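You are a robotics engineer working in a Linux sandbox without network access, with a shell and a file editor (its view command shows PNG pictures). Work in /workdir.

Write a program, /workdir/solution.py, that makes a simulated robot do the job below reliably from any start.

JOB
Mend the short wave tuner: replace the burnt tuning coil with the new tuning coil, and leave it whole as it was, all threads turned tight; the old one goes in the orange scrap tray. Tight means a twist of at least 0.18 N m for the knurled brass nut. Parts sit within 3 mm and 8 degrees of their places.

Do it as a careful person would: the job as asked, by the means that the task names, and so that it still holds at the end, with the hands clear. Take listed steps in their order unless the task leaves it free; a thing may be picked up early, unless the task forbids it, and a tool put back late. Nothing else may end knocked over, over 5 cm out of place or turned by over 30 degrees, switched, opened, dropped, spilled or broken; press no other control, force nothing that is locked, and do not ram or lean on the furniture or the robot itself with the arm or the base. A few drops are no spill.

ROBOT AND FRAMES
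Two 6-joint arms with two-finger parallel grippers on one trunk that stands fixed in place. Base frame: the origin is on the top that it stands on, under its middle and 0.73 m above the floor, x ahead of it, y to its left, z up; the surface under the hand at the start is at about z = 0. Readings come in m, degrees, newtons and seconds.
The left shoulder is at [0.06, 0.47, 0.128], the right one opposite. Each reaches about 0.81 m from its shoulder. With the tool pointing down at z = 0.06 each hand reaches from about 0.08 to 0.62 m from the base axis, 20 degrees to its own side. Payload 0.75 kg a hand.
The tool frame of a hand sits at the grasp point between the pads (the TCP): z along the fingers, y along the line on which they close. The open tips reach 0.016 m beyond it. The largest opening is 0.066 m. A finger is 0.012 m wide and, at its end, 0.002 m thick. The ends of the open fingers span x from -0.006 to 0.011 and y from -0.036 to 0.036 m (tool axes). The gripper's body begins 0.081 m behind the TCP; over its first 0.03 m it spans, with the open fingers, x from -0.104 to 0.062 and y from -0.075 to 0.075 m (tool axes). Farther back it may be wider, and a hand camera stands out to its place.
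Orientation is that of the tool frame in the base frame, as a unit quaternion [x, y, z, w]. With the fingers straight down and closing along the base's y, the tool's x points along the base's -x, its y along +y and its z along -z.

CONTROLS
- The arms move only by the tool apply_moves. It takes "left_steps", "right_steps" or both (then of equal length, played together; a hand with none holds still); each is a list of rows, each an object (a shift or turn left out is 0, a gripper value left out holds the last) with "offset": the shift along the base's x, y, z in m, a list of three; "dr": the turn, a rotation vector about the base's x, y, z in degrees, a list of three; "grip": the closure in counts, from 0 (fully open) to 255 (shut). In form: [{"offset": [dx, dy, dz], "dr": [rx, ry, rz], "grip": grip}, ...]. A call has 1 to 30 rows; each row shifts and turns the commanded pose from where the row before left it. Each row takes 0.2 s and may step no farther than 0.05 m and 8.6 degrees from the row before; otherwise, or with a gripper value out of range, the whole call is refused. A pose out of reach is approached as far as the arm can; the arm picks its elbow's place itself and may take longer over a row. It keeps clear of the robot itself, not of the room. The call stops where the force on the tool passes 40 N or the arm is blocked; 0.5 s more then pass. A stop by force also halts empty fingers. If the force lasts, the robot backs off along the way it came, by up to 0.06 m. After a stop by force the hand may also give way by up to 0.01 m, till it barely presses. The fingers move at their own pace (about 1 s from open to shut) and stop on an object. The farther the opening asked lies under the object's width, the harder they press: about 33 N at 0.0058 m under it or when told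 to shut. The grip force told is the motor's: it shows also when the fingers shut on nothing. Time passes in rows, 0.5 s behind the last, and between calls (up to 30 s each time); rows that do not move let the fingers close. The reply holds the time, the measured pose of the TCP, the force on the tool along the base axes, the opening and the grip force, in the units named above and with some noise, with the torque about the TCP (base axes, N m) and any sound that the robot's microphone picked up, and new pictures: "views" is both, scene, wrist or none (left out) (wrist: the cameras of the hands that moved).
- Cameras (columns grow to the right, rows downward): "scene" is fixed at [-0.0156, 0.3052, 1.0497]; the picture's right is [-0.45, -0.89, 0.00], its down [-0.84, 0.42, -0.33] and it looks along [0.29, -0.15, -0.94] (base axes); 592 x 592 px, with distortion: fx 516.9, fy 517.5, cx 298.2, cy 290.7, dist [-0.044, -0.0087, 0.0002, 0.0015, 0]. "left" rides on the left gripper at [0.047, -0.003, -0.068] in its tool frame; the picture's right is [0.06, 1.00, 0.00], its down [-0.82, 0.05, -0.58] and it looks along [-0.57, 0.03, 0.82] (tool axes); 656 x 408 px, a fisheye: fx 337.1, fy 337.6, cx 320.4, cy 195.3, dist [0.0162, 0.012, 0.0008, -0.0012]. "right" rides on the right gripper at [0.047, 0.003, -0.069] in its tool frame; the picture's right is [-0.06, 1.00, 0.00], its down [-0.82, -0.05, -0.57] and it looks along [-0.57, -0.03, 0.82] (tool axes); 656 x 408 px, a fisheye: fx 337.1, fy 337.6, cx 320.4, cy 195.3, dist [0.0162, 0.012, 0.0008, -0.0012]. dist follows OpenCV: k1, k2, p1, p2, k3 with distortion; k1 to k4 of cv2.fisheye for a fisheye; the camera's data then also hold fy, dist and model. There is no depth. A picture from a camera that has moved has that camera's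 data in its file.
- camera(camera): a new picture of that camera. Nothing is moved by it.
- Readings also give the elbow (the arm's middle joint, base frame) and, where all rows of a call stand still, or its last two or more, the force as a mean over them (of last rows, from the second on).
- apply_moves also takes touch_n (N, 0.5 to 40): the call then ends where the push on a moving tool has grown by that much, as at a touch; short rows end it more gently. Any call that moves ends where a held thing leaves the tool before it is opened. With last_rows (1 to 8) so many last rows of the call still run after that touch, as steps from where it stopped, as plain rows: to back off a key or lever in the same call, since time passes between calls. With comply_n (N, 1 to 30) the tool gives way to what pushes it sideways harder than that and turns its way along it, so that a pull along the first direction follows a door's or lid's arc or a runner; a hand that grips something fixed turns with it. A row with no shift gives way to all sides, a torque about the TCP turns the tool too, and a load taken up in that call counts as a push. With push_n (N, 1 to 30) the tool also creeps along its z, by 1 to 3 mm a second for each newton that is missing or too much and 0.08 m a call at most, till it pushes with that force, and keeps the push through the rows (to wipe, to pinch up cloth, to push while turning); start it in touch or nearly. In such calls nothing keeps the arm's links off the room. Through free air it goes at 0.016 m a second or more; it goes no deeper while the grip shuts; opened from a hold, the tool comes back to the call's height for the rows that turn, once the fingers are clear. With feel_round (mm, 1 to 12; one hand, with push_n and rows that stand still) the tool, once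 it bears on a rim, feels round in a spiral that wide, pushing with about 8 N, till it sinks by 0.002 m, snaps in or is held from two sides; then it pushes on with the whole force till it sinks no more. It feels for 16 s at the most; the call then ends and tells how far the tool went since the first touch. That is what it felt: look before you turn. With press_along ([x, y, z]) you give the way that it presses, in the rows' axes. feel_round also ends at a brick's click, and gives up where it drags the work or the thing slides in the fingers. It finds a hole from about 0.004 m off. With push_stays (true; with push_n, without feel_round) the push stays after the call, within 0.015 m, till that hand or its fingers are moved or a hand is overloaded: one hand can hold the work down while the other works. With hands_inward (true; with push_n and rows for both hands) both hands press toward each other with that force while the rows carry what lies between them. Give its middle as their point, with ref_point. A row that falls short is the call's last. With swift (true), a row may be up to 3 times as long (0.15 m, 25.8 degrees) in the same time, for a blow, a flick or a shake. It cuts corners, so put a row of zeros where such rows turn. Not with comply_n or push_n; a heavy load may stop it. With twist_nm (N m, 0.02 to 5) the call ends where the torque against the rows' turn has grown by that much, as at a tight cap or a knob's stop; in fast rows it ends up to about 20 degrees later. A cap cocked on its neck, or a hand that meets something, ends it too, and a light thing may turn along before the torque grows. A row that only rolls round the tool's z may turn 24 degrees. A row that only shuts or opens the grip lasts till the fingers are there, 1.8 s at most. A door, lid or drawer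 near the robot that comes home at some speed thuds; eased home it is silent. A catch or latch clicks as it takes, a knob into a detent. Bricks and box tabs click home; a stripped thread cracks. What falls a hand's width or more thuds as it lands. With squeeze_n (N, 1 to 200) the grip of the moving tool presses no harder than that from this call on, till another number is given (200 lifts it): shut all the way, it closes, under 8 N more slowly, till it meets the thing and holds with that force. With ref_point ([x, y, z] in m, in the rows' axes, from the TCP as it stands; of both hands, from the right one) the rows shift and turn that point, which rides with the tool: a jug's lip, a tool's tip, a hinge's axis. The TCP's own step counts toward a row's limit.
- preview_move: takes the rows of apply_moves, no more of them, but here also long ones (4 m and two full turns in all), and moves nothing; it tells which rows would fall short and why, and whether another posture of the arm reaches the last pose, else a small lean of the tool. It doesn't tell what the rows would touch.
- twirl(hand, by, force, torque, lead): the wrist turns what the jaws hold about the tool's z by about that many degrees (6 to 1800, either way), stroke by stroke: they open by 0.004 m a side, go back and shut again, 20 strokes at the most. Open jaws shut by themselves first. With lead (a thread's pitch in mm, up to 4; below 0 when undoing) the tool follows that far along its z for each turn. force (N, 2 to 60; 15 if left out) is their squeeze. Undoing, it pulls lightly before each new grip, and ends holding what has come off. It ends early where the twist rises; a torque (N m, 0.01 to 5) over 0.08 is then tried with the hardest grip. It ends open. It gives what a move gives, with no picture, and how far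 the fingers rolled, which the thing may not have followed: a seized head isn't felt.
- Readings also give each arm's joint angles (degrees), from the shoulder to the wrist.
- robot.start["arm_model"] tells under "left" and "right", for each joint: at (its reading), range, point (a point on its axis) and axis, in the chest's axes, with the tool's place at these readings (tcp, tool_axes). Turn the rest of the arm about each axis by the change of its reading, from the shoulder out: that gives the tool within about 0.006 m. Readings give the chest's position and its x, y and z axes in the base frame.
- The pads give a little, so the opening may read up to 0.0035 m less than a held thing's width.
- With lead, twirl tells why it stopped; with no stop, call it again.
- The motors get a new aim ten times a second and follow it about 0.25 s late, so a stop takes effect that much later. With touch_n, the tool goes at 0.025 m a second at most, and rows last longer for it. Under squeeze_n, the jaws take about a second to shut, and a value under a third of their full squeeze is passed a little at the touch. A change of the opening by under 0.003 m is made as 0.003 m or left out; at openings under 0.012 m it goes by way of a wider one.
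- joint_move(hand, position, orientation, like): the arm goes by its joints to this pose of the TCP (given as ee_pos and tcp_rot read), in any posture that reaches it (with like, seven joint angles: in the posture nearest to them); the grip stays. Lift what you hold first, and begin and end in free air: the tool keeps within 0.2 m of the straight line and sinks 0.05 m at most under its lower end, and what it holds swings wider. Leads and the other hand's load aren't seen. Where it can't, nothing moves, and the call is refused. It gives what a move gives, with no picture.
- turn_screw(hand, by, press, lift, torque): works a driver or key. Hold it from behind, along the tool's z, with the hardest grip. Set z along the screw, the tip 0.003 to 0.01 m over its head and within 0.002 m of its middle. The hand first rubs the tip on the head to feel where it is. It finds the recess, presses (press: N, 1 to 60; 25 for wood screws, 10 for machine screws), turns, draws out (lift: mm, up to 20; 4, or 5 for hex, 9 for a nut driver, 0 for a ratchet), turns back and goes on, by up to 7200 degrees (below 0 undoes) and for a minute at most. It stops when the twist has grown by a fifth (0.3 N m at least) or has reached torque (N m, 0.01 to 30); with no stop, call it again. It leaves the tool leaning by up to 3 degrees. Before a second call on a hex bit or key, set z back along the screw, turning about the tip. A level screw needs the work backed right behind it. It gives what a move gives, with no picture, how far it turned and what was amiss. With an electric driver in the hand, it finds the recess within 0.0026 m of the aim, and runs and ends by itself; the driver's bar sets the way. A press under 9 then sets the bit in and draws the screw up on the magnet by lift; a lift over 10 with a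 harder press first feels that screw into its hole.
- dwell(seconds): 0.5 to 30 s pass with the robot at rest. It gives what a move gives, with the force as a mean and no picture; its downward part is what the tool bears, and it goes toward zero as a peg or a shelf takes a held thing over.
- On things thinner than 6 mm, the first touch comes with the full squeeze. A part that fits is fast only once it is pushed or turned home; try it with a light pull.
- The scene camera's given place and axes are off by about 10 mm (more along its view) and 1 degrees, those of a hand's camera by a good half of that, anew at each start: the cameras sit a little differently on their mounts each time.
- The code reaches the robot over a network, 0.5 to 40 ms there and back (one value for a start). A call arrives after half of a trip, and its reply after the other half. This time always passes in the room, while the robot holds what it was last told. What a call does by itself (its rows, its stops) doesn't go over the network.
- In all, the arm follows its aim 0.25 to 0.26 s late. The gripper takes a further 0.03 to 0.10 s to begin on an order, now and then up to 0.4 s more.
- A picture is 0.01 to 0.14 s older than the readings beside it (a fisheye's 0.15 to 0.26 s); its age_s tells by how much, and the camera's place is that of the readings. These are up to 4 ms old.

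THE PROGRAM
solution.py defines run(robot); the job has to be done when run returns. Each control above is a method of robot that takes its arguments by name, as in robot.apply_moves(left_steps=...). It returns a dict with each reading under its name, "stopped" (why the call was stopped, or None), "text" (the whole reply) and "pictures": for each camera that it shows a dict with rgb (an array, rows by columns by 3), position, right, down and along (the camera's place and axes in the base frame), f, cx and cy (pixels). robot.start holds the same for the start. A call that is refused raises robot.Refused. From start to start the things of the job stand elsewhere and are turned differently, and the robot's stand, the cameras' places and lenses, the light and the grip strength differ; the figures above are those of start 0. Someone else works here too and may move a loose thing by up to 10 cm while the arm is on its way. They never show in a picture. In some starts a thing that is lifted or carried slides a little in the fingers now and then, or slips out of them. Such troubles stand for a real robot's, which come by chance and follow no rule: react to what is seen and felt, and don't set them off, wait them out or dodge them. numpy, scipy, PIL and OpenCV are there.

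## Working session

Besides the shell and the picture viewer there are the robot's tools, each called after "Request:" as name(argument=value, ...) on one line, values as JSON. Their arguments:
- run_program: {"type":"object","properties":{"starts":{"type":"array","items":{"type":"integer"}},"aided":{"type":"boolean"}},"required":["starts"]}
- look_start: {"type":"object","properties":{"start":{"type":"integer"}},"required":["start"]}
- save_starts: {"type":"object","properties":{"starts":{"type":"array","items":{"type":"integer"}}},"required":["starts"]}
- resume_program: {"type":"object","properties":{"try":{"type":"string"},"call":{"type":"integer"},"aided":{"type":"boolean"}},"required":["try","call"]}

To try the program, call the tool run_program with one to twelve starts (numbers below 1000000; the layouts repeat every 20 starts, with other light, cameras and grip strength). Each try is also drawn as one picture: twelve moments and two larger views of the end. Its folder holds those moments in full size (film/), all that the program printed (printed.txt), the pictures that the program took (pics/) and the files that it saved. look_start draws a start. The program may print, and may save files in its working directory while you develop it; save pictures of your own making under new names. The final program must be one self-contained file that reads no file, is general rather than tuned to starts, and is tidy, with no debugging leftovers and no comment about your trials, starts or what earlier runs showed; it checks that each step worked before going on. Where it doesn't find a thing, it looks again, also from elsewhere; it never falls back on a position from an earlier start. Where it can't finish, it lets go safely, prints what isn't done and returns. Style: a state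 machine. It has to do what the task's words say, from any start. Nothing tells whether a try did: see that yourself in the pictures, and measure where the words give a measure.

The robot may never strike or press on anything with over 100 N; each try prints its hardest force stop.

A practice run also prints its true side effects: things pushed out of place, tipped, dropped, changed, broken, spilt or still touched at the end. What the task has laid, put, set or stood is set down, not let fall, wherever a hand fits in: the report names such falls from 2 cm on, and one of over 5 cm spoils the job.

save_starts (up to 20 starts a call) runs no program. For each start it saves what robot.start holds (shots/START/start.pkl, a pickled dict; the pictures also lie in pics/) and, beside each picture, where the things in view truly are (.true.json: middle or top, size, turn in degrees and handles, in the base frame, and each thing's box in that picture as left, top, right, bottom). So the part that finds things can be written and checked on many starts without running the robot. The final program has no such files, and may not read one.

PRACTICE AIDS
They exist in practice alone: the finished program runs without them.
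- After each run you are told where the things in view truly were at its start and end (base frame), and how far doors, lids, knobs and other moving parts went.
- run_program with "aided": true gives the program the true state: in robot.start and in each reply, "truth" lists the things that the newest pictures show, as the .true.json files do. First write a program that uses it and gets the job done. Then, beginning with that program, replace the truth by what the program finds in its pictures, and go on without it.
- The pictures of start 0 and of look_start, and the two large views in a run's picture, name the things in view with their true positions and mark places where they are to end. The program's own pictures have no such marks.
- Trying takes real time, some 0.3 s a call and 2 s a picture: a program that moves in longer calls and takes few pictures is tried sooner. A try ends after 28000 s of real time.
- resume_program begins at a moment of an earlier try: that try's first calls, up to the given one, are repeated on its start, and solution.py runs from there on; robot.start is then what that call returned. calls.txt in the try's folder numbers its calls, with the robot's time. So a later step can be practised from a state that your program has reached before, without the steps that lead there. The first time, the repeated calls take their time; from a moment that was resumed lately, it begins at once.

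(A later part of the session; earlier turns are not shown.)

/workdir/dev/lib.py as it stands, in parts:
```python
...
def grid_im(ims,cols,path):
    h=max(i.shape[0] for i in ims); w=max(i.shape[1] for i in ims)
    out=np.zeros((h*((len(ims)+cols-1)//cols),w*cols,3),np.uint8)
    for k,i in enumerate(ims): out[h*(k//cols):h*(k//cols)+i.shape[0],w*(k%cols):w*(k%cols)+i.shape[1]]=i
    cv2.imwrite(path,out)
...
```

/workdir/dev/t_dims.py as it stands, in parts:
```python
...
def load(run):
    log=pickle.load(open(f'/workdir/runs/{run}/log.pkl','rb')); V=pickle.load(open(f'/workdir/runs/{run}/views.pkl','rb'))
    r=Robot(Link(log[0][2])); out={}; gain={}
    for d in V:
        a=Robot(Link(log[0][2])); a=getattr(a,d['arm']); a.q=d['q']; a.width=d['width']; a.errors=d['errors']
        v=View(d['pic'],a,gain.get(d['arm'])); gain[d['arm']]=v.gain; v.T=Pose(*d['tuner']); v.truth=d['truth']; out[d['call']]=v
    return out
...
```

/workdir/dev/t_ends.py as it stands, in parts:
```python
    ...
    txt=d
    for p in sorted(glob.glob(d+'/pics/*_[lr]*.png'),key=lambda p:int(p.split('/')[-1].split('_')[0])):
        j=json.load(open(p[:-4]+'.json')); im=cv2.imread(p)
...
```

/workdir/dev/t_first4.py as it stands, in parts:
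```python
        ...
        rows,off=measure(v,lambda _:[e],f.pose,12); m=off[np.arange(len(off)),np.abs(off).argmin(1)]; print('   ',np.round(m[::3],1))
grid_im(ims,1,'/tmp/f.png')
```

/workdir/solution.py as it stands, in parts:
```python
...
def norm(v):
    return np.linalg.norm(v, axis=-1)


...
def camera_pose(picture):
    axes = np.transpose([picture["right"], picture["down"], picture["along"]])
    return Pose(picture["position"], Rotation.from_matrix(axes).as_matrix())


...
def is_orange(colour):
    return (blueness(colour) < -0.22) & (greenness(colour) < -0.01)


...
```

View /tmp/ends063.png

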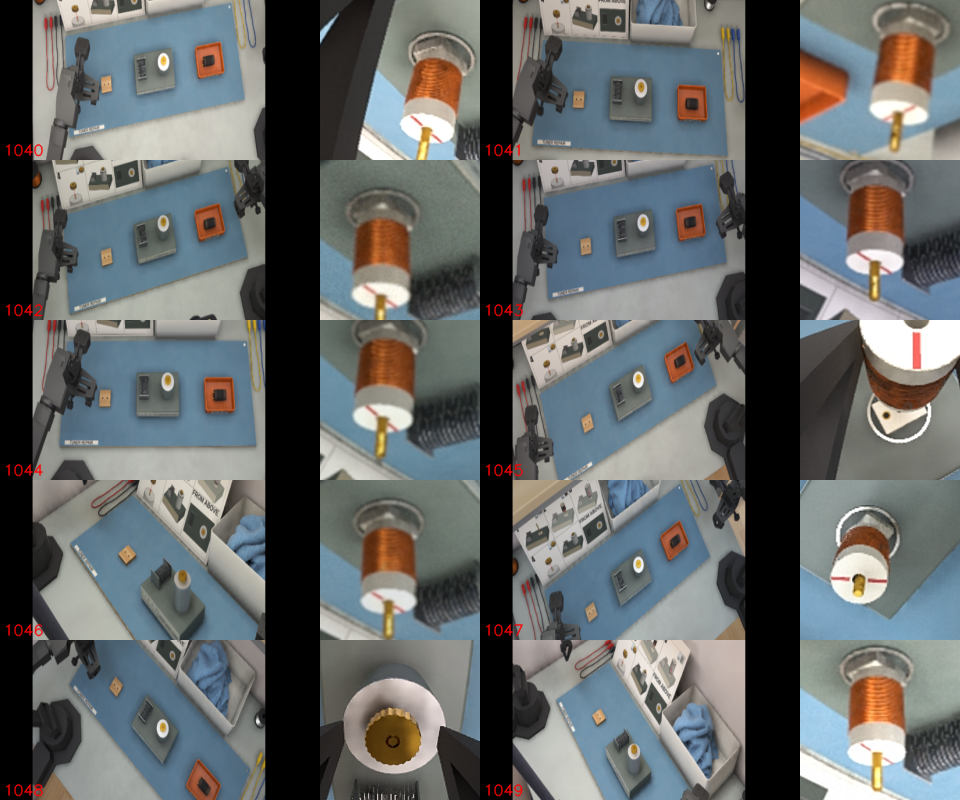

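Request:
run_program(starts=[1050,1051,1052,1053,1054,1055,1056,1057,1058,1059], aided=false)

```text
start 1050: the program ran to its end; ended at 999 s after 847 calls; force stops 0; side effects: none; picture: runs/064_start1050/film.png
truly, at the start (base frame, m): screening can middle [0.345, -0.04, 0.092], turned -90.0 degrees; new tuning coil middle [0.294, 0.243, 0.026], turned 176.0 degrees; knurled brass nut middle [0.345, -0.04, 0.134], turned -90.0 degrees; orange scrap tray top [0.345, -0.28, 0.014], turned -90.0 degrees; tuner case middle [0.345, 0.0, 0.076], turned -90.0 degrees; orange scrap tray middle [0.345, -0.28, 0.025], turned -90.0 degrees; tuner repair board middle [0.365, 0.0, 0.01], turned -90.0 degrees; blue antistatic t-shirt middle [0.635, -0.118, 0.049], its own corners (two of the hem, then the upper outer ends) [[0.543, -0.126, 0.01], [0.645, -0.098, 0.007], [0.554, -0.246, 0.017], [0.567, -0.058, 0.006]], the middle of its top edge [0.743, -0.149, 0.01], 12% lying open; washing basket middle [0.643, -0.14, 0.06], turned -90.0 degrees; tuner leaflet middle [0.645, 0.228, 0.133], turned -90.0 degrees
truly, at the end (base frame, m): screening can middle [0.345, -0.04, 0.092], turned -91.0 degrees; new tuning coil middle [0.345, -0.04, 0.088], turned 90.0 degrees; knurled brass nut middle [0.345, -0.04, 0.134], turned -127.0 degrees; burnt tuning coil middle [0.345, -0.283, 0.03], turned 177.0 degrees; orange scrap tray top [0.345, -0.28, 0.014], turned -90.0 degrees; orange scrap tray middle [0.345, -0.28, 0.025], turned -90.0 degrees; black measuring lead middle [0.461, 0.472, 0.002]; yellow measuring lead middle [0.462, -0.472, 0.002]; red measuring lead middle [0.461, 0.525, 0.002]; blue measuring lead middle [0.461, -0.525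, 0.002]; black test plug middle [0.592, 0.458, 0.007], turned -90.0 degrees; yellow test plug middle [0.592, -0.458, 0.007], turned -90.0 degrees; black test plug middle [0.592, 0.486, 0.007], turned -90.0 degrees; yellow test plug middle [0.592, -0.486, 0.007], turned -90.0 degrees; red test plug middle [0.592, 0.511, 0.007], turned -90.0 degrees; blue test plug middle [0.592, -0.511, 0.007], turned -90.0 degrees
Trouble in putting the can back: the can is not where it was
After 6.2 turns the nut took 0.28 N m, and 0.28 in a new grip.
The tuner is mended.

start 1051: the program ran to its end; ended at 984 s after 837 calls; force stops 0; side effects: none; picture: runs/064_start1051/film.png
truly, at the start (base frame, m): screening can middle [0.345, -0.04, 0.092], turned -90.0 degrees; new tuning coil middle [0.384, 0.281, 0.026], turned 176.0 degrees; knurled brass nut middle [0.345, -0.04, 0.134], turned -90.0 degrees; orange scrap tray top [0.345, -0.28, 0.014], turned -90.0 degrees; tuner case middle [0.345, 0.0, 0.076], turned -90.0 degrees; orange scrap tray middle [0.345, -0.28, 0.025], turned -90.0 degrees; tuner repair board middle [0.365, 0.0, 0.01], turned -90.0 degrees; tuner leaflet middle [0.645, 0.228, 0.133], turned -90.0 degrees; blue antistatic t-shirt middle [0.635, -0.118, 0.049], its own corners (two of the hem, then the upper outer ends) [[0.543, -0.126, 0.01], [0.645, -0.098, 0.007], [0.554, -0.246, 0.017], [0.567, -0.058, 0.006]], the middle of its top edge [0.743, -0.149, 0.01], 12% lying open; washing basket middle [0.643, -0.14, 0.06], turned -90.0 degrees; yellow measuring lead middle [0.462, -0.472, 0.002]
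truly, at the end (base frame, m): screening can middle [0.345, -0.04, 0.092], turned -89.0 degrees; new tuning coil middle [0.345, -0.04, 0.088], turned 91.0 degrees; knurled brass nut middle [0.345, -0.04, 0.134], turned -120.0 degrees; burnt tuning coil middle [0.34, -0.276, 0.03], turned 1.0 degrees; orange scrap tray top [0.345, -0.28, 0.014], turned -90.0 degrees; orange scrap tray middle [0.345, -0.28, 0.025], turned -90.0 degrees; yellow measuring lead middle [0.462, -0.472, 0.002]; black measuring lead middle [0.461, 0.472, 0.002]; blue measuring lead middle [0.461, -0.525, 0.002]; red measuring lead middle [0.461, 0.525, 0.002]; yellow test plug middle [0.592, -0.458, 0.007], turned -90.0 degrees; yellow test plug middle [0.592, -0.486, 0.007], turned -90.0 degrees; black test plug middle [0.592, 0.458, 0.007], turned -90.0 degrees; black test plug middle [0.592, 0.486, 0.007], turned -90.0 degrees; blue test plug middle [0.592, -0.511, 0.007], turned -90.0 degrees; red test plug middle [0.592, 0.511, 0.007], turned -90.0 degrees
After 6.1 turns the nut took 0.28 N m, and 0.33 in a new grip.
The tuner is mended.

start 1052: the program ran to its end; ended at 1023 s after 884 calls; force stops 0; side effects: none; picture: runs/064_start1052/film.png
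truly, at the start (base frame, m): screening can middle [0.345, 0.01, 0.092], turned -90.0 degrees; new tuning coil middle [0.38, 0.281, 0.026], turned -2.0 degrees; knurled brass nut middle [0.345, 0.01, 0.134], turned -90.0 degrees; orange scrap tray top [0.345, -0.23, 0.014], turned -90.0 degrees; tuner case middle [0.345, 0.05, 0.076], turned -90.0 degrees; tuner repair board middle [0.365, 0.05, 0.01], turned -90.0 degrees; orange scrap tray middle [0.345, -0.23, 0.025], turned -90.0 degrees; blue antistatic t-shirt middle [0.635, -0.068, 0.049], its own corners (two of the hem, then the upper outer ends) [[0.543, -0.076, 0.01], [0.645, -0.048, 0.007], [0.554, -0.196, 0.017], [0.567, -0.008, 0.006]], the middle of its top edge [0.743, -0.099, 0.01], 12% lying open
truly, at the end (base frame, m): screening can middle [0.345, 0.009, 0.092], turned -91.0 degrees; knurled brass nut middle [0.345, 0.009, 0.134], turned 165.0 degrees; burnt tuning coil middle [0.342, -0.231, 0.03], turned 0.0 degrees; orange scrap tray top [0.345, -0.231, 0.014], turned -90.0 degrees; orange scrap tray middle [0.345, -0.231, 0.025], turned -90.0 degrees; yellow measuring lead middle [0.462, -0.422, 0.002]; blue measuring lead middle [0.461, -0.475, 0.002]; black measuring lead middle [0.461, 0.522, 0.002]; red measuring lead middle [0.461, 0.575, 0.002]; yellow test plug middle [0.592, -0.408, 0.007], turned -90.0 degrees; yellow test plug middle [0.592, -0.436, 0.007], turned -90.0 degrees; blue test plug middle [0.592, -0.461, 0.007], turned -90.0 degrees; blue test plug middle [0.592, -0.489, 0.007], turned -90.0 degrees; tuner case middle [0.345, 0.049, 0.076], turned -90.0 degrees; tuner leaflet middle [0.645, 0.278, 0.133], turned -90.0 degrees; black test plug middle [0.592, 0.536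, 0.007], turned -90.0 degrees
After 6.2 turns the nut took 0.28 N m, and 0.29 in a new grip.
The tuner is mended.

start 1053: the program ran to its end; ended at 1013 s after 879 calls; force stops 0; side effects: none; picture: runs/064_start1053/film.png
truly, at the start (base frame, m): screening can middle [0.345, -0.04, 0.092], turned -90.0 degrees; new tuning coil middle [0.363, 0.301, 0.026], turned -174.0 degrees; knurled brass nut middle [0.345, -0.04, 0.134], turned -90.0 degrees; orange scrap tray top [0.345, -0.28, 0.014], turned -90.0 degrees; tuner case middle [0.345, 0.0, 0.076], turned -90.0 degrees; tuner repair board middle [0.365, 0.0, 0.01], turned -90.0 degrees; orange scrap tray middle [0.345, -0.28, 0.025], turned -90.0 degrees; tuner leaflet middle [0.645, 0.228, 0.133], turned -90.0 degrees; blue antistatic t-shirt middle [0.635, -0.118, 0.049], its own corners (two of the hem, then the upper outer ends) [[0.543, -0.126, 0.01], [0.645, -0.098, 0.007], [0.554, -0.246, 0.017], [0.567, -0.058, 0.006]], the middle of its top edge [0.743, -0.149, 0.01], 12% lying open; washing basket middle [0.643, -0.14, 0.06], turned -90.0 degrees; yellow measuring lead middle [0.462, -0.472, 0.002]
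truly, at the end (base frame, m): screening can middle [0.345, -0.04, 0.092], turned -90.0 degrees; new tuning coil middle [0.345, -0.04, 0.088], turned 91.0 degrees; knurled brass nut middle [0.345, -0.04, 0.134], turned 172.0 degrees; burnt tuning coil middle [0.351, -0.282, 0.03], turned 0.0 degrees; orange scrap tray top [0.345, -0.28, 0.014], turned -90.0 degrees; orange scrap tray middle [0.345, -0.28, 0.025], turned -90.0 degrees; yellow measuring lead middle [0.462, -0.472, 0.002]; black measuring lead middle [0.461, 0.472, 0.002]; blue measuring lead middle [0.461, -0.525, 0.002]; red measuring lead middle [0.461, 0.525, 0.002]; yellow test plug middle [0.592, -0.458, 0.007], turned -90.0 degrees; black test plug middle [0.592, 0.458, 0.007], turned -90.0 degrees; yellow test plug middle [0.592, -0.486, 0.007], turned -90.0 degrees; black test plug middle [0.592, 0.486, 0.007], turned -90.0 degrees; blue test plug middle [0.592, -0.511, 0.007], turned -90.0 degrees; red test plug middle [0.592, 0.511, 0.007], turned -90.0 degrees
After 6.1 turns the nut took 0.35 N m, and 0.31 in a new grip.
The tuner is mended.

start 1054: the program ran to its end; ended at 1011 s after 862 calls; force stops 0; side effects: none; picture: runs/064_start1054/film.png
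truly, at the start (base frame, m): screening can middle [0.345, 0.06, 0.092], turned -90.0 degrees; new tuning coil middle [0.279, 0.228, 0.026], turned -174.0 degrees; knurled brass nut middle [0.345, 0.06, 0.134], turned -90.0 degrees; orange scrap tray top [0.345, -0.18, 0.014], turned -90.0 degrees; tuner case middle [0.345, 0.1, 0.076], turned -90.0 degrees; tuner repair board middle [0.365, 0.1, 0.01], turned -90.0 degrees; orange scrap tray middle [0.345, -0.18, 0.025], turned -90.0 degrees; tuner leaflet middle [0.645, 0.328, 0.133], turned -90.0 degrees; blue antistatic t-shirt middle [0.635, -0.018, 0.049], its own corners (two of the hem, then the upper outer ends) [[0.543, -0.026, 0.01], [0.645, 0.002, 0.007], [0.554, -0.146, 0.017], [0.567, 0.042, 0.006]], the middle of its top edge [0.743, -0.049, 0.01], 12% lying open; washing basket middle [0.643, -0.04, 0.06], turned -90.0 degrees
truly, at the end (base frame, m): screening can middle [0.344, 0.06, 0.092], turned -90.0 degrees; knurled brass nut middle [0.344, 0.059, 0.134], turned -66.0 degrees; burnt tuning coil middle [0.345, -0.181, 0.03], turned 0.0 degrees; orange scrap tray top [0.345, -0.181, 0.014], turned -90.0 degrees; blue measuring lead middle [0.461, -0.425, 0.002]; yellow measuring lead middle [0.462, -0.372, 0.002]; orange scrap tray middle [0.345, -0.181, 0.025], turned -90.0 degrees; black measuring lead middle [0.461, 0.572, 0.002]; tuner case middle [0.345, 0.099, 0.076], turned -90.0 degrees; red measuring lead middle [0.461, 0.625, 0.002]; tuner repair board middle [0.365, 0.099, 0.01], turned -90.0 degrees; blue test plug middle [0.592, -0.411, 0.007], turned -90.0 degrees; yellow test plug middle [0.592, -0.386, 0.007], turned -90.0 degrees; blue test plug middle [0.592, -0.439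, 0.007], turned -90.0 degrees; tuner leaflet middle [0.645, 0.328, 0.133], turned -90.0 degrees; yellow test plug middle [0.592, -0.358, 0.007], turned -90.0 degrees
After 6.1 turns the nut took 0.29 N m, and 0.37 in a new grip.
The tuner is mended.

start 1055: the program ran to its end; ended at 946 s after 808 calls; force stops 0; side effects: none; picture: runs/064_start1055/film.png
truly, at the start (base frame, m): screening can middle [0.345, -0.09, 0.092], turned -90.0 degrees; new tuning coil middle [0.329, 0.136, 0.026], turned -114.0 degrees; knurled brass nut middle [0.345, -0.09, 0.134], turned -90.0 degrees; orange scrap tray top [0.345, -0.33, 0.014], turned -90.0 degrees; orange scrap tray middle [0.345, -0.33, 0.025], turned -90.0 degrees; tuner case middle [0.345, -0.05, 0.076], turned -90.0 degrees; tuner repair board middle [0.365, -0.05, 0.01], turned -90.0 degrees; blue antistatic t-shirt middle [0.635, -0.168, 0.049], its own corners (two of the hem, then the upper outer ends) [[0.543, -0.176, 0.01], [0.645, -0.148, 0.007], [0.554, -0.296, 0.017], [0.567, -0.108, 0.006]], the middle of its top edge [0.743, -0.199, 0.01], 12% lying open; washing basket middle [0.643, -0.19, 0.06], turned -90.0 degrees; yellow measuring lead middle [0.462, -0.522, 0.002]; tuner leaflet middle [0.645, 0.178, 0.133], turned -90.0 degrees; blue measuring lead middle [0.461, -0.575, 0.002]; yellow test plug middle [0.592, -0.508, 0.007], turned -90.0 degrees
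truly, at the end (base frame, m): screening can middle [0.346, -0.091, 0.092], turned -94.0 degrees; new tuning coil middle [0.346, -0.09, 0.088], turned -89.0 degrees; knurled brass nut middle [0.346, -0.09, 0.134], turned -131.0 degrees; burnt tuning coil middle [0.348, -0.334, 0.03], turned 0.0 degrees; orange scrap tray top [0.345, -0.33, 0.014], turned -90.0 degrees; orange scrap tray middle [0.345, -0.33, 0.025], turned -90.0 degrees; black measuring lead middle [0.461, 0.422, 0.002]; red measuring lead middle [0.461, 0.475, 0.002]; yellow measuring lead middle [0.462, -0.522, 0.002]; blue measuring lead middle [0.461, -0.575, 0.002]; black test plug middle [0.592, 0.408, 0.007], turned -90.0 degrees; black test plug middle [0.592, 0.436, 0.007], turned -90.0 degrees; red test plug middle [0.592, 0.461, 0.007], turned -90.0 degrees; red test plug middle [0.592, 0.489, 0.007], turned -90.0 degrees; yellow test plug middle [0.592, -0.508, 0.007], turned -90.0 degrees; tuner case middle [0.346, -0.05, 0.076], turned -90.0 degrees
Trouble in putting the burnt coil in the scrap tray: the burnt coil has left the fingers
After 6.1 turns the nut took 0.28 N m, and 0.31 in a new grip.
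The tuner is mended.

start 1056: the program ran to its end; ended at 937 s after 783 calls; force stops 0; side effects: none; picture: runs/064_start1056/film.png
truly, at the start (base frame, m): screening can middle [0.345, 0.06, 0.092], turned -90.0 degrees; new tuning coil middle [0.382, 0.266, 0.026], turned 176.0 degrees; knurled brass nut middle [0.345, 0.06, 0.134], turned -90.0 degrees; orange scrap tray top [0.345, -0.18, 0.014], turned -90.0 degrees; tuner case middle [0.345, 0.1, 0.076], turned -90.0 degrees; orange scrap tray middle [0.345, -0.18, 0.025], turned -90.0 degrees; tuner repair board middle [0.365, 0.1, 0.01], turned -90.0 degrees; blue antistatic t-shirt middle [0.635, -0.018, 0.049], its own corners (two of the hem, then the upper outer ends) [[0.543, -0.026, 0.01], [0.645, 0.002, 0.007], [0.554, -0.146, 0.017], [0.567, 0.042, 0.006]], the middle of its top edge [0.743, -0.049, 0.01], 12% lying open; washing basket middle [0.643, -0.04, 0.06], turned -90.0 degrees; tuner leaflet middle [0.645, 0.328, 0.133], turned -90.0 degrees; yellow measuring lead middle [0.462, -0.372, 0.002]
truly, at the end (base frame, m): screening can middle [0.344, 0.06, 0.092], turned -90.0 degrees; knurled brass nut middle [0.345, 0.06, 0.134], turned -98.0 degrees; burnt tuning coil middle [0.345, -0.181, 0.03], turned 0.0 degrees; blue measuring lead middle [0.461, -0.425, 0.002]; yellow measuring lead middle [0.462, -0.372, 0.002]; orange scrap tray middle [0.345, -0.18, 0.025], turned -90.0 degrees; black measuring lead middle [0.461, 0.572, 0.002]; tuner case middle [0.345, 0.1, 0.076], turned -90.0 degrees; red measuring lead middle [0.461, 0.625, 0.002]; blue test plug middle [0.592, -0.411, 0.007], turned -90.0 degrees; yellow test plug middle [0.592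, -0.386, 0.007], turned -90.0 degrees; tuner repair board middle [0.365, 0.1, 0.01], turned -90.0 degrees; blue test plug middle [0.592, -0.439, 0.007], turned -90.0 degrees; yellow test plug middle [0.592, -0.358, 0.007], turned -90.0 degrees; tuner leaflet middle [0.645, 0.328, 0.133], turned -90.0 degrees; black test plug middle [0.592, 0.586, 0.007], turned -90.0 degrees
After 6.1 turns the nut took 0.31 N m, and 0.28 in a new grip.
The tuner is mended.

start 1057: the program ran to its end; ended at 945 s after 822 calls; force stops 0; side effects: none; picture: runs/064_start1057/film.png
truly, at the start (base frame, m): screening can middle [0.345, -0.09, 0.092], turned -90.0 degrees; new tuning coil middle [0.292, 0.147, 0.026], turned 180.0 degrees; knurled brass nut middle [0.345, -0.09, 0.134], turned -90.0 degrees; orange scrap tray top [0.345, -0.33, 0.014], turned -90.0 degrees; tuner case middle [0.345, -0.05, 0.076], turned -90.0 degrees; tuner repair board middle [0.365, -0.05, 0.01], turned -90.0 degrees; orange scrap tray middle [0.345, -0.33, 0.025], turned -90.0 degrees; tuner leaflet middle [0.645, 0.178, 0.133], turned -90.0 degrees
truly, at the end (base frame, m): screening can middle [0.343, -0.092, 0.092], turned -87.0 degrees; new tuning coil middle [0.344, -0.092, 0.088], turned 89.0 degrees; knurled brass nut middle [0.344, -0.092, 0.134], turned -122.0 degrees; burnt tuning coil middle [0.347, -0.333, 0.03], turned 0.0 degrees; orange scrap tray top [0.344, -0.331, 0.014], turned -90.0 degrees; orange scrap tray middle [0.344, -0.331, 0.025], turned -90.0 degrees; black measuring lead middle [0.461, 0.422, 0.002]; red measuring lead middle [0.461, 0.475, 0.002]; yellow measuring lead middle [0.462, -0.522, 0.002]; blue measuring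 lead middle [0.461, -0.575, 0.002]; black test plug middle [0.592, 0.408, 0.007], turned -90.0 degrees; black test plug middle [0.592, 0.436, 0.007], turned -90.0 degrees; red test plug middle [0.592, 0.461, 0.007], turned -90.0 degrees; yellow test plug middle [0.592, -0.508, 0.007], turned -90.0 degrees; red test plug middle [0.592, 0.489, 0.007], turned -90.0 degrees; yellow test plug middle [0.592, -0.536, 0.007], turned -90.0 degrees
After 6.2 turns the nut took 0.32 N m, and 0.39 in a new grip.
The tuner is mended.

start 1058: the program ran to its end; ended at 978 s after 824 calls; force stops 0; side effects: none; picture: runs/064_start1058/film.png
truly, at the start (base frame, m): screening can middle [0.345, 0.06, 0.092], turned -90.0 degrees; new tuning coil middle [0.273, 0.231, 0.026], turned -174.0 degrees; knurled brass nut middle [0.345, 0.06, 0.134], turned -90.0 degrees; orange scrap tray top [0.345, -0.18, 0.014], turned -90.0 degrees; tuner case middle [0.345, 0.1, 0.076], turned -90.0 degrees; tuner repair board middle [0.365, 0.1, 0.01], turned -90.0 degrees; orange scrap tray middle [0.345, -0.18, 0.025], turned -90.0 degrees; tuner leaflet middle [0.645, 0.328, 0.133], turned -90.0 degrees; blue antistatic t-shirt middle [0.635, -0.018, 0.049], its own corners (two of the hem, then the upper outer ends) [[0.543, -0.026, 0.01], [0.645, 0.002, 0.007], [0.554, -0.146, 0.017], [0.567, 0.042, 0.006]], the middle of its top edge [0.743, -0.049, 0.01], 12% lying open; washing basket middle [0.643, -0.04, 0.06], turned -90.0 degrees; yellow measuring lead middle [0.462, -0.372, 0.002]
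truly, at the end (base frame, m): screening can middle [0.345, 0.059, 0.092], turned -90.0 degrees; knurled brass nut middle [0.345, 0.059, 0.134], turned -78.0 degrees; burnt tuning coil middle [0.346, -0.178, 0.03], turned 0.0 degrees; orange scrap tray top [0.345, -0.18, 0.014], turned -90.0 degrees; blue measuring lead middle [0.461, -0.425, 0.002]; yellow measuring lead middle [0.462, -0.372, 0.002]; orange scrap tray middle [0.345, -0.18, 0.025], turned -90.0 degrees; black measuring lead middle [0.461, 0.572, 0.002]; tuner case middle [0.345, 0.099, 0.076], turned -90.0 degrees; red measuring lead middle [0.461, 0.625, 0.002]; tuner repair board middle [0.365, 0.099, 0.01], turned -90.0 degrees; blue test plug middle [0.592, -0.411, 0.007], turned -90.0 degrees; yellow test plug middle [0.592, -0.386, 0.007], turned -90.0 degrees; blue test plug middle [0.592, -0.439, 0.007], turned -90.0 degrees; yellow test plug middle [0.592, -0.358, 0.007], turned -90.0 degrees; tuner leaflet middle [0.645, 0.328, 0.133], turned -90.0 degrees
After 6.1 turns the nut took 0.30 N m, and 0.30 in a new grip.
The tuner is mended.

start 1059: the program ran to its end; ended at 1001 s after 866 calls; force stops 0; side effects: none; picture: runs/064_start1059/film.png
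truly, at the start (base frame, m): screening can middle [0.345, -0.09, 0.092], turned -90.0 degrees; new tuning coil middle [0.364, 0.26, 0.026], turned 175.0 degrees; knurled brass nut middle [0.345, -0.09, 0.134], turned -90.0 degrees; orange scrap tray top [0.345, -0.33, 0.014], turned -90.0 degrees; tuner case middle [0.345, -0.05, 0.076], turned -90.0 degrees; tuner repair board middle [0.365, -0.05, 0.01], turned -90.0 degrees; orange scrap tray middle [0.345, -0.33, 0.025], turned -90.0 degrees; blue antistatic t-shirt middle [0.635, -0.168, 0.049], its own corners (two of the hem, then the upper outer ends) [[0.543, -0.176, 0.01], [0.645, -0.148, 0.007], [0.554, -0.296, 0.017], [0.567, -0.108, 0.006]], the middle of its top edge [0.743, -0.199, 0.01], 12% lying open; washing basket middle [0.643, -0.19, 0.06], turned -90.0 degrees; tuner leaflet middle [0.645, 0.178, 0.133], turned -90.0 degrees
truly, at the end (base frame, m): screening can middle [0.345, -0.091, 0.092], turned -89.0 degrees; new tuning coil middle [0.345, -0.091, 0.088], turned 89.0 degrees; knurled brass nut middle [0.345, -0.091, 0.134], turned -169.0 degrees; burnt tuning coil middle [0.345, -0.334, 0.03], turned 0.0 degrees; orange scrap tray top [0.345, -0.331, 0.014], turned -90.0 degrees; orange scrap tray middle [0.345, -0.331, 0.025], turned -90.0 degrees; black measuring lead middle [0.461, 0.422, 0.002]; red measuring lead middle [0.461, 0.475, 0.002]; yellow measuring lead middle [0.462, -0.522, 0.002]; blue measuring lead middle [0.461, -0.575, 0.002]; black test plug middle [0.592, 0.436, 0.007], turned -90.0 degrees; red test plug middle [0.592, 0.461, 0.007], turned -90.0 degrees; red test plug middle [0.592, 0.489, 0.007], turned -90.0 degrees; yellow test plug middle [0.592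, -0.508, 0.007], turned -90.0 degrees; yellow test plug middle [0.592, -0.536, 0.007], turned -90.0 degrees; tuner case middle [0.345, -0.051, 0.076], turned -90.0 degrees
Trouble in putting the nut on the rod: the nut is not where it was
After 6.2 turns the nut took 0.30 N m, and 0.30 in a new grip.
The tuner is mended.
```

```bash
cd /workdir && md5sum solution.py dev/solution_061.bak && python3 dev/t_ends.py 064 && cd dev && python3 - <<'E'
from lib import *
import json,os
rods={1034:.06,2089:-.04,2187:.01,2114:.06,1040:.06,1041:.06,1044:.06,1047:.01,1048:.06,1052:.01,1054:.06,1056:.06,1058:.06,1055:-.09}
out=[]
for n,y in rods.items():
    run=sorted(glob.glob(f'/workdir/runs/06[134]_start{n}'))[-1]; best=None
    for f in sorted(glob.glob(run+'/pics/*_[lr]*.png'),key=lambda f:int(os.path.basename(f).split('_')[0])):
        j=json.load(open(f[:-4]+'.json')); P=camera_pose(j); l=(np.array([.345,y,.088])-P.p)@P.R; o=norm(l[:2]); px=(l[:2]*np.arctan2(o,l[2])/o*j['f']+[j['cx'],j['cy']]).astype(int)
        h=int(.05*j['f']/norm(l))
        if not (0<px[0]<656 and 0<px[1]<408) or norm(l)>.3: continue
        im=cv2.copyMakeBorder(cv2.imread(f),400,400,400,400,0); c=im[px[1]+400-h:px[1]+400+h,px[0]+400-h:px[0]+400+h]
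        c=cv2.resize(c,(180,180),interpolation=cv2.INTER_CUBIC); m=c[50:130,50:130,::-1]/255.
        if is_orange(m).mean()>.15: best=(c,os.path.basename(f))
    c=best[0].copy(); cv2.putText(c,f'{n} {best[1][:3]}',(3,174),0,.5,(0,0,255),2); out.append(c)
grid_im(out,7,'/tmp/f.png')
E
cd /workdir; awk 'length>120' solution.py | wc -l; grep -nE "open\(|pickle|truth|imwrite|TODO|debug|start ?[0-9]" solution.py; python3 -m pyflakes solution.py 2>&1 | head -3
```

```text
f224ed3f7a9ff27fb74dc5b9a17d19f4  solution.py
f224ed3f7a9ff27fb74dc5b9a17d19f4  dev/solution_061.bak
0
python3.13: No module named pyflakes
```

View /tmp/ends.png

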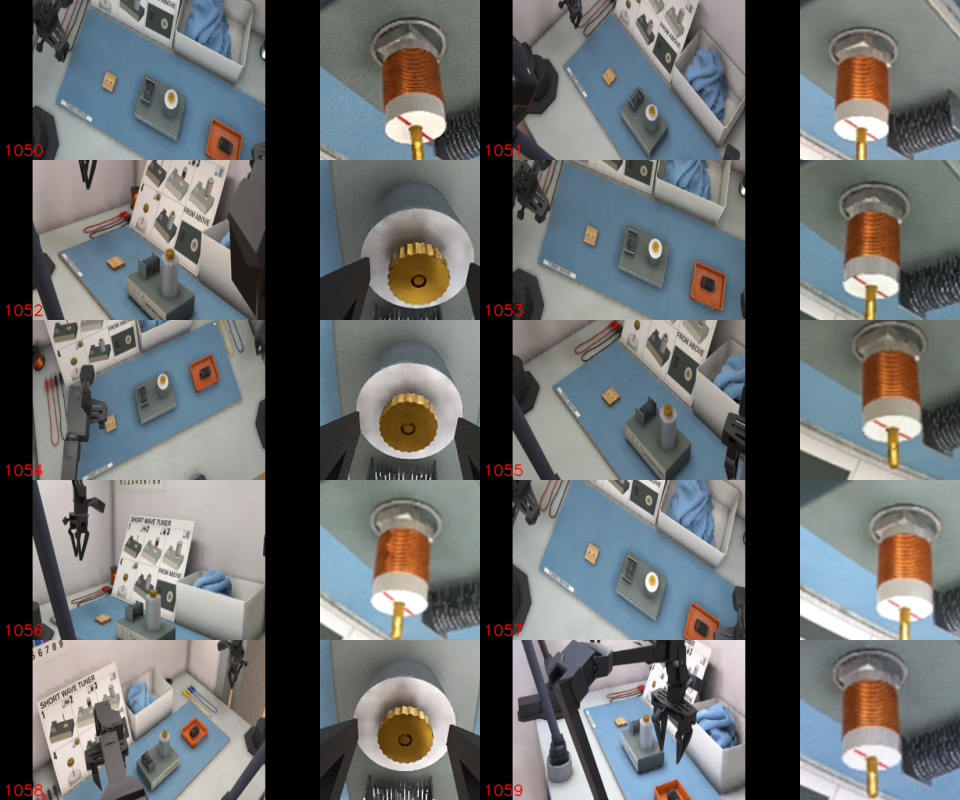

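View /tmp/f.png

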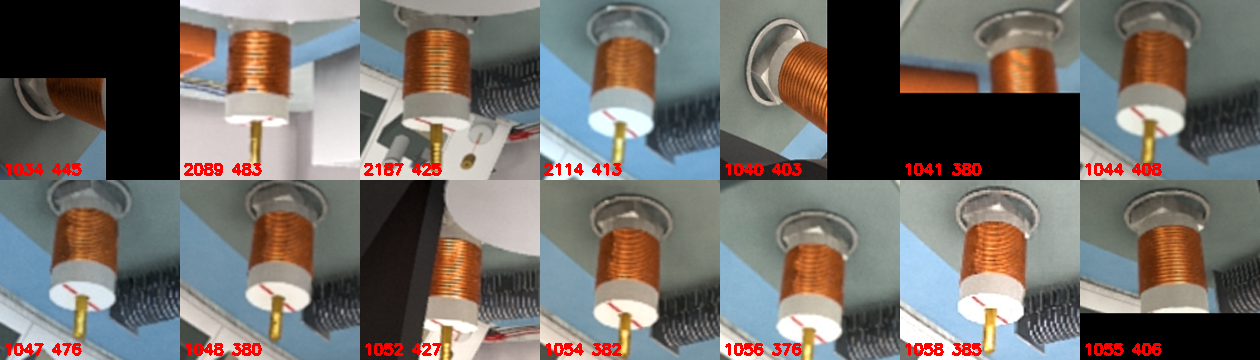

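```bash
cd /workdir && md5sum solution.py dev/solution_061.bak && python3 -m py_compile solution.py && echo compiled && wc -l solution.py && grep -nE "open\(|pickle|np\.load|imread|imwrite|truth" solution.py | head
```

```text
f224ed3f7a9ff27fb74dc5b9a17d19f4  solution.py
f224ed3f7a9ff27fb74dc5b9a17d19f4  dev/solution_061.bak
compiled
2334 solution.py
```

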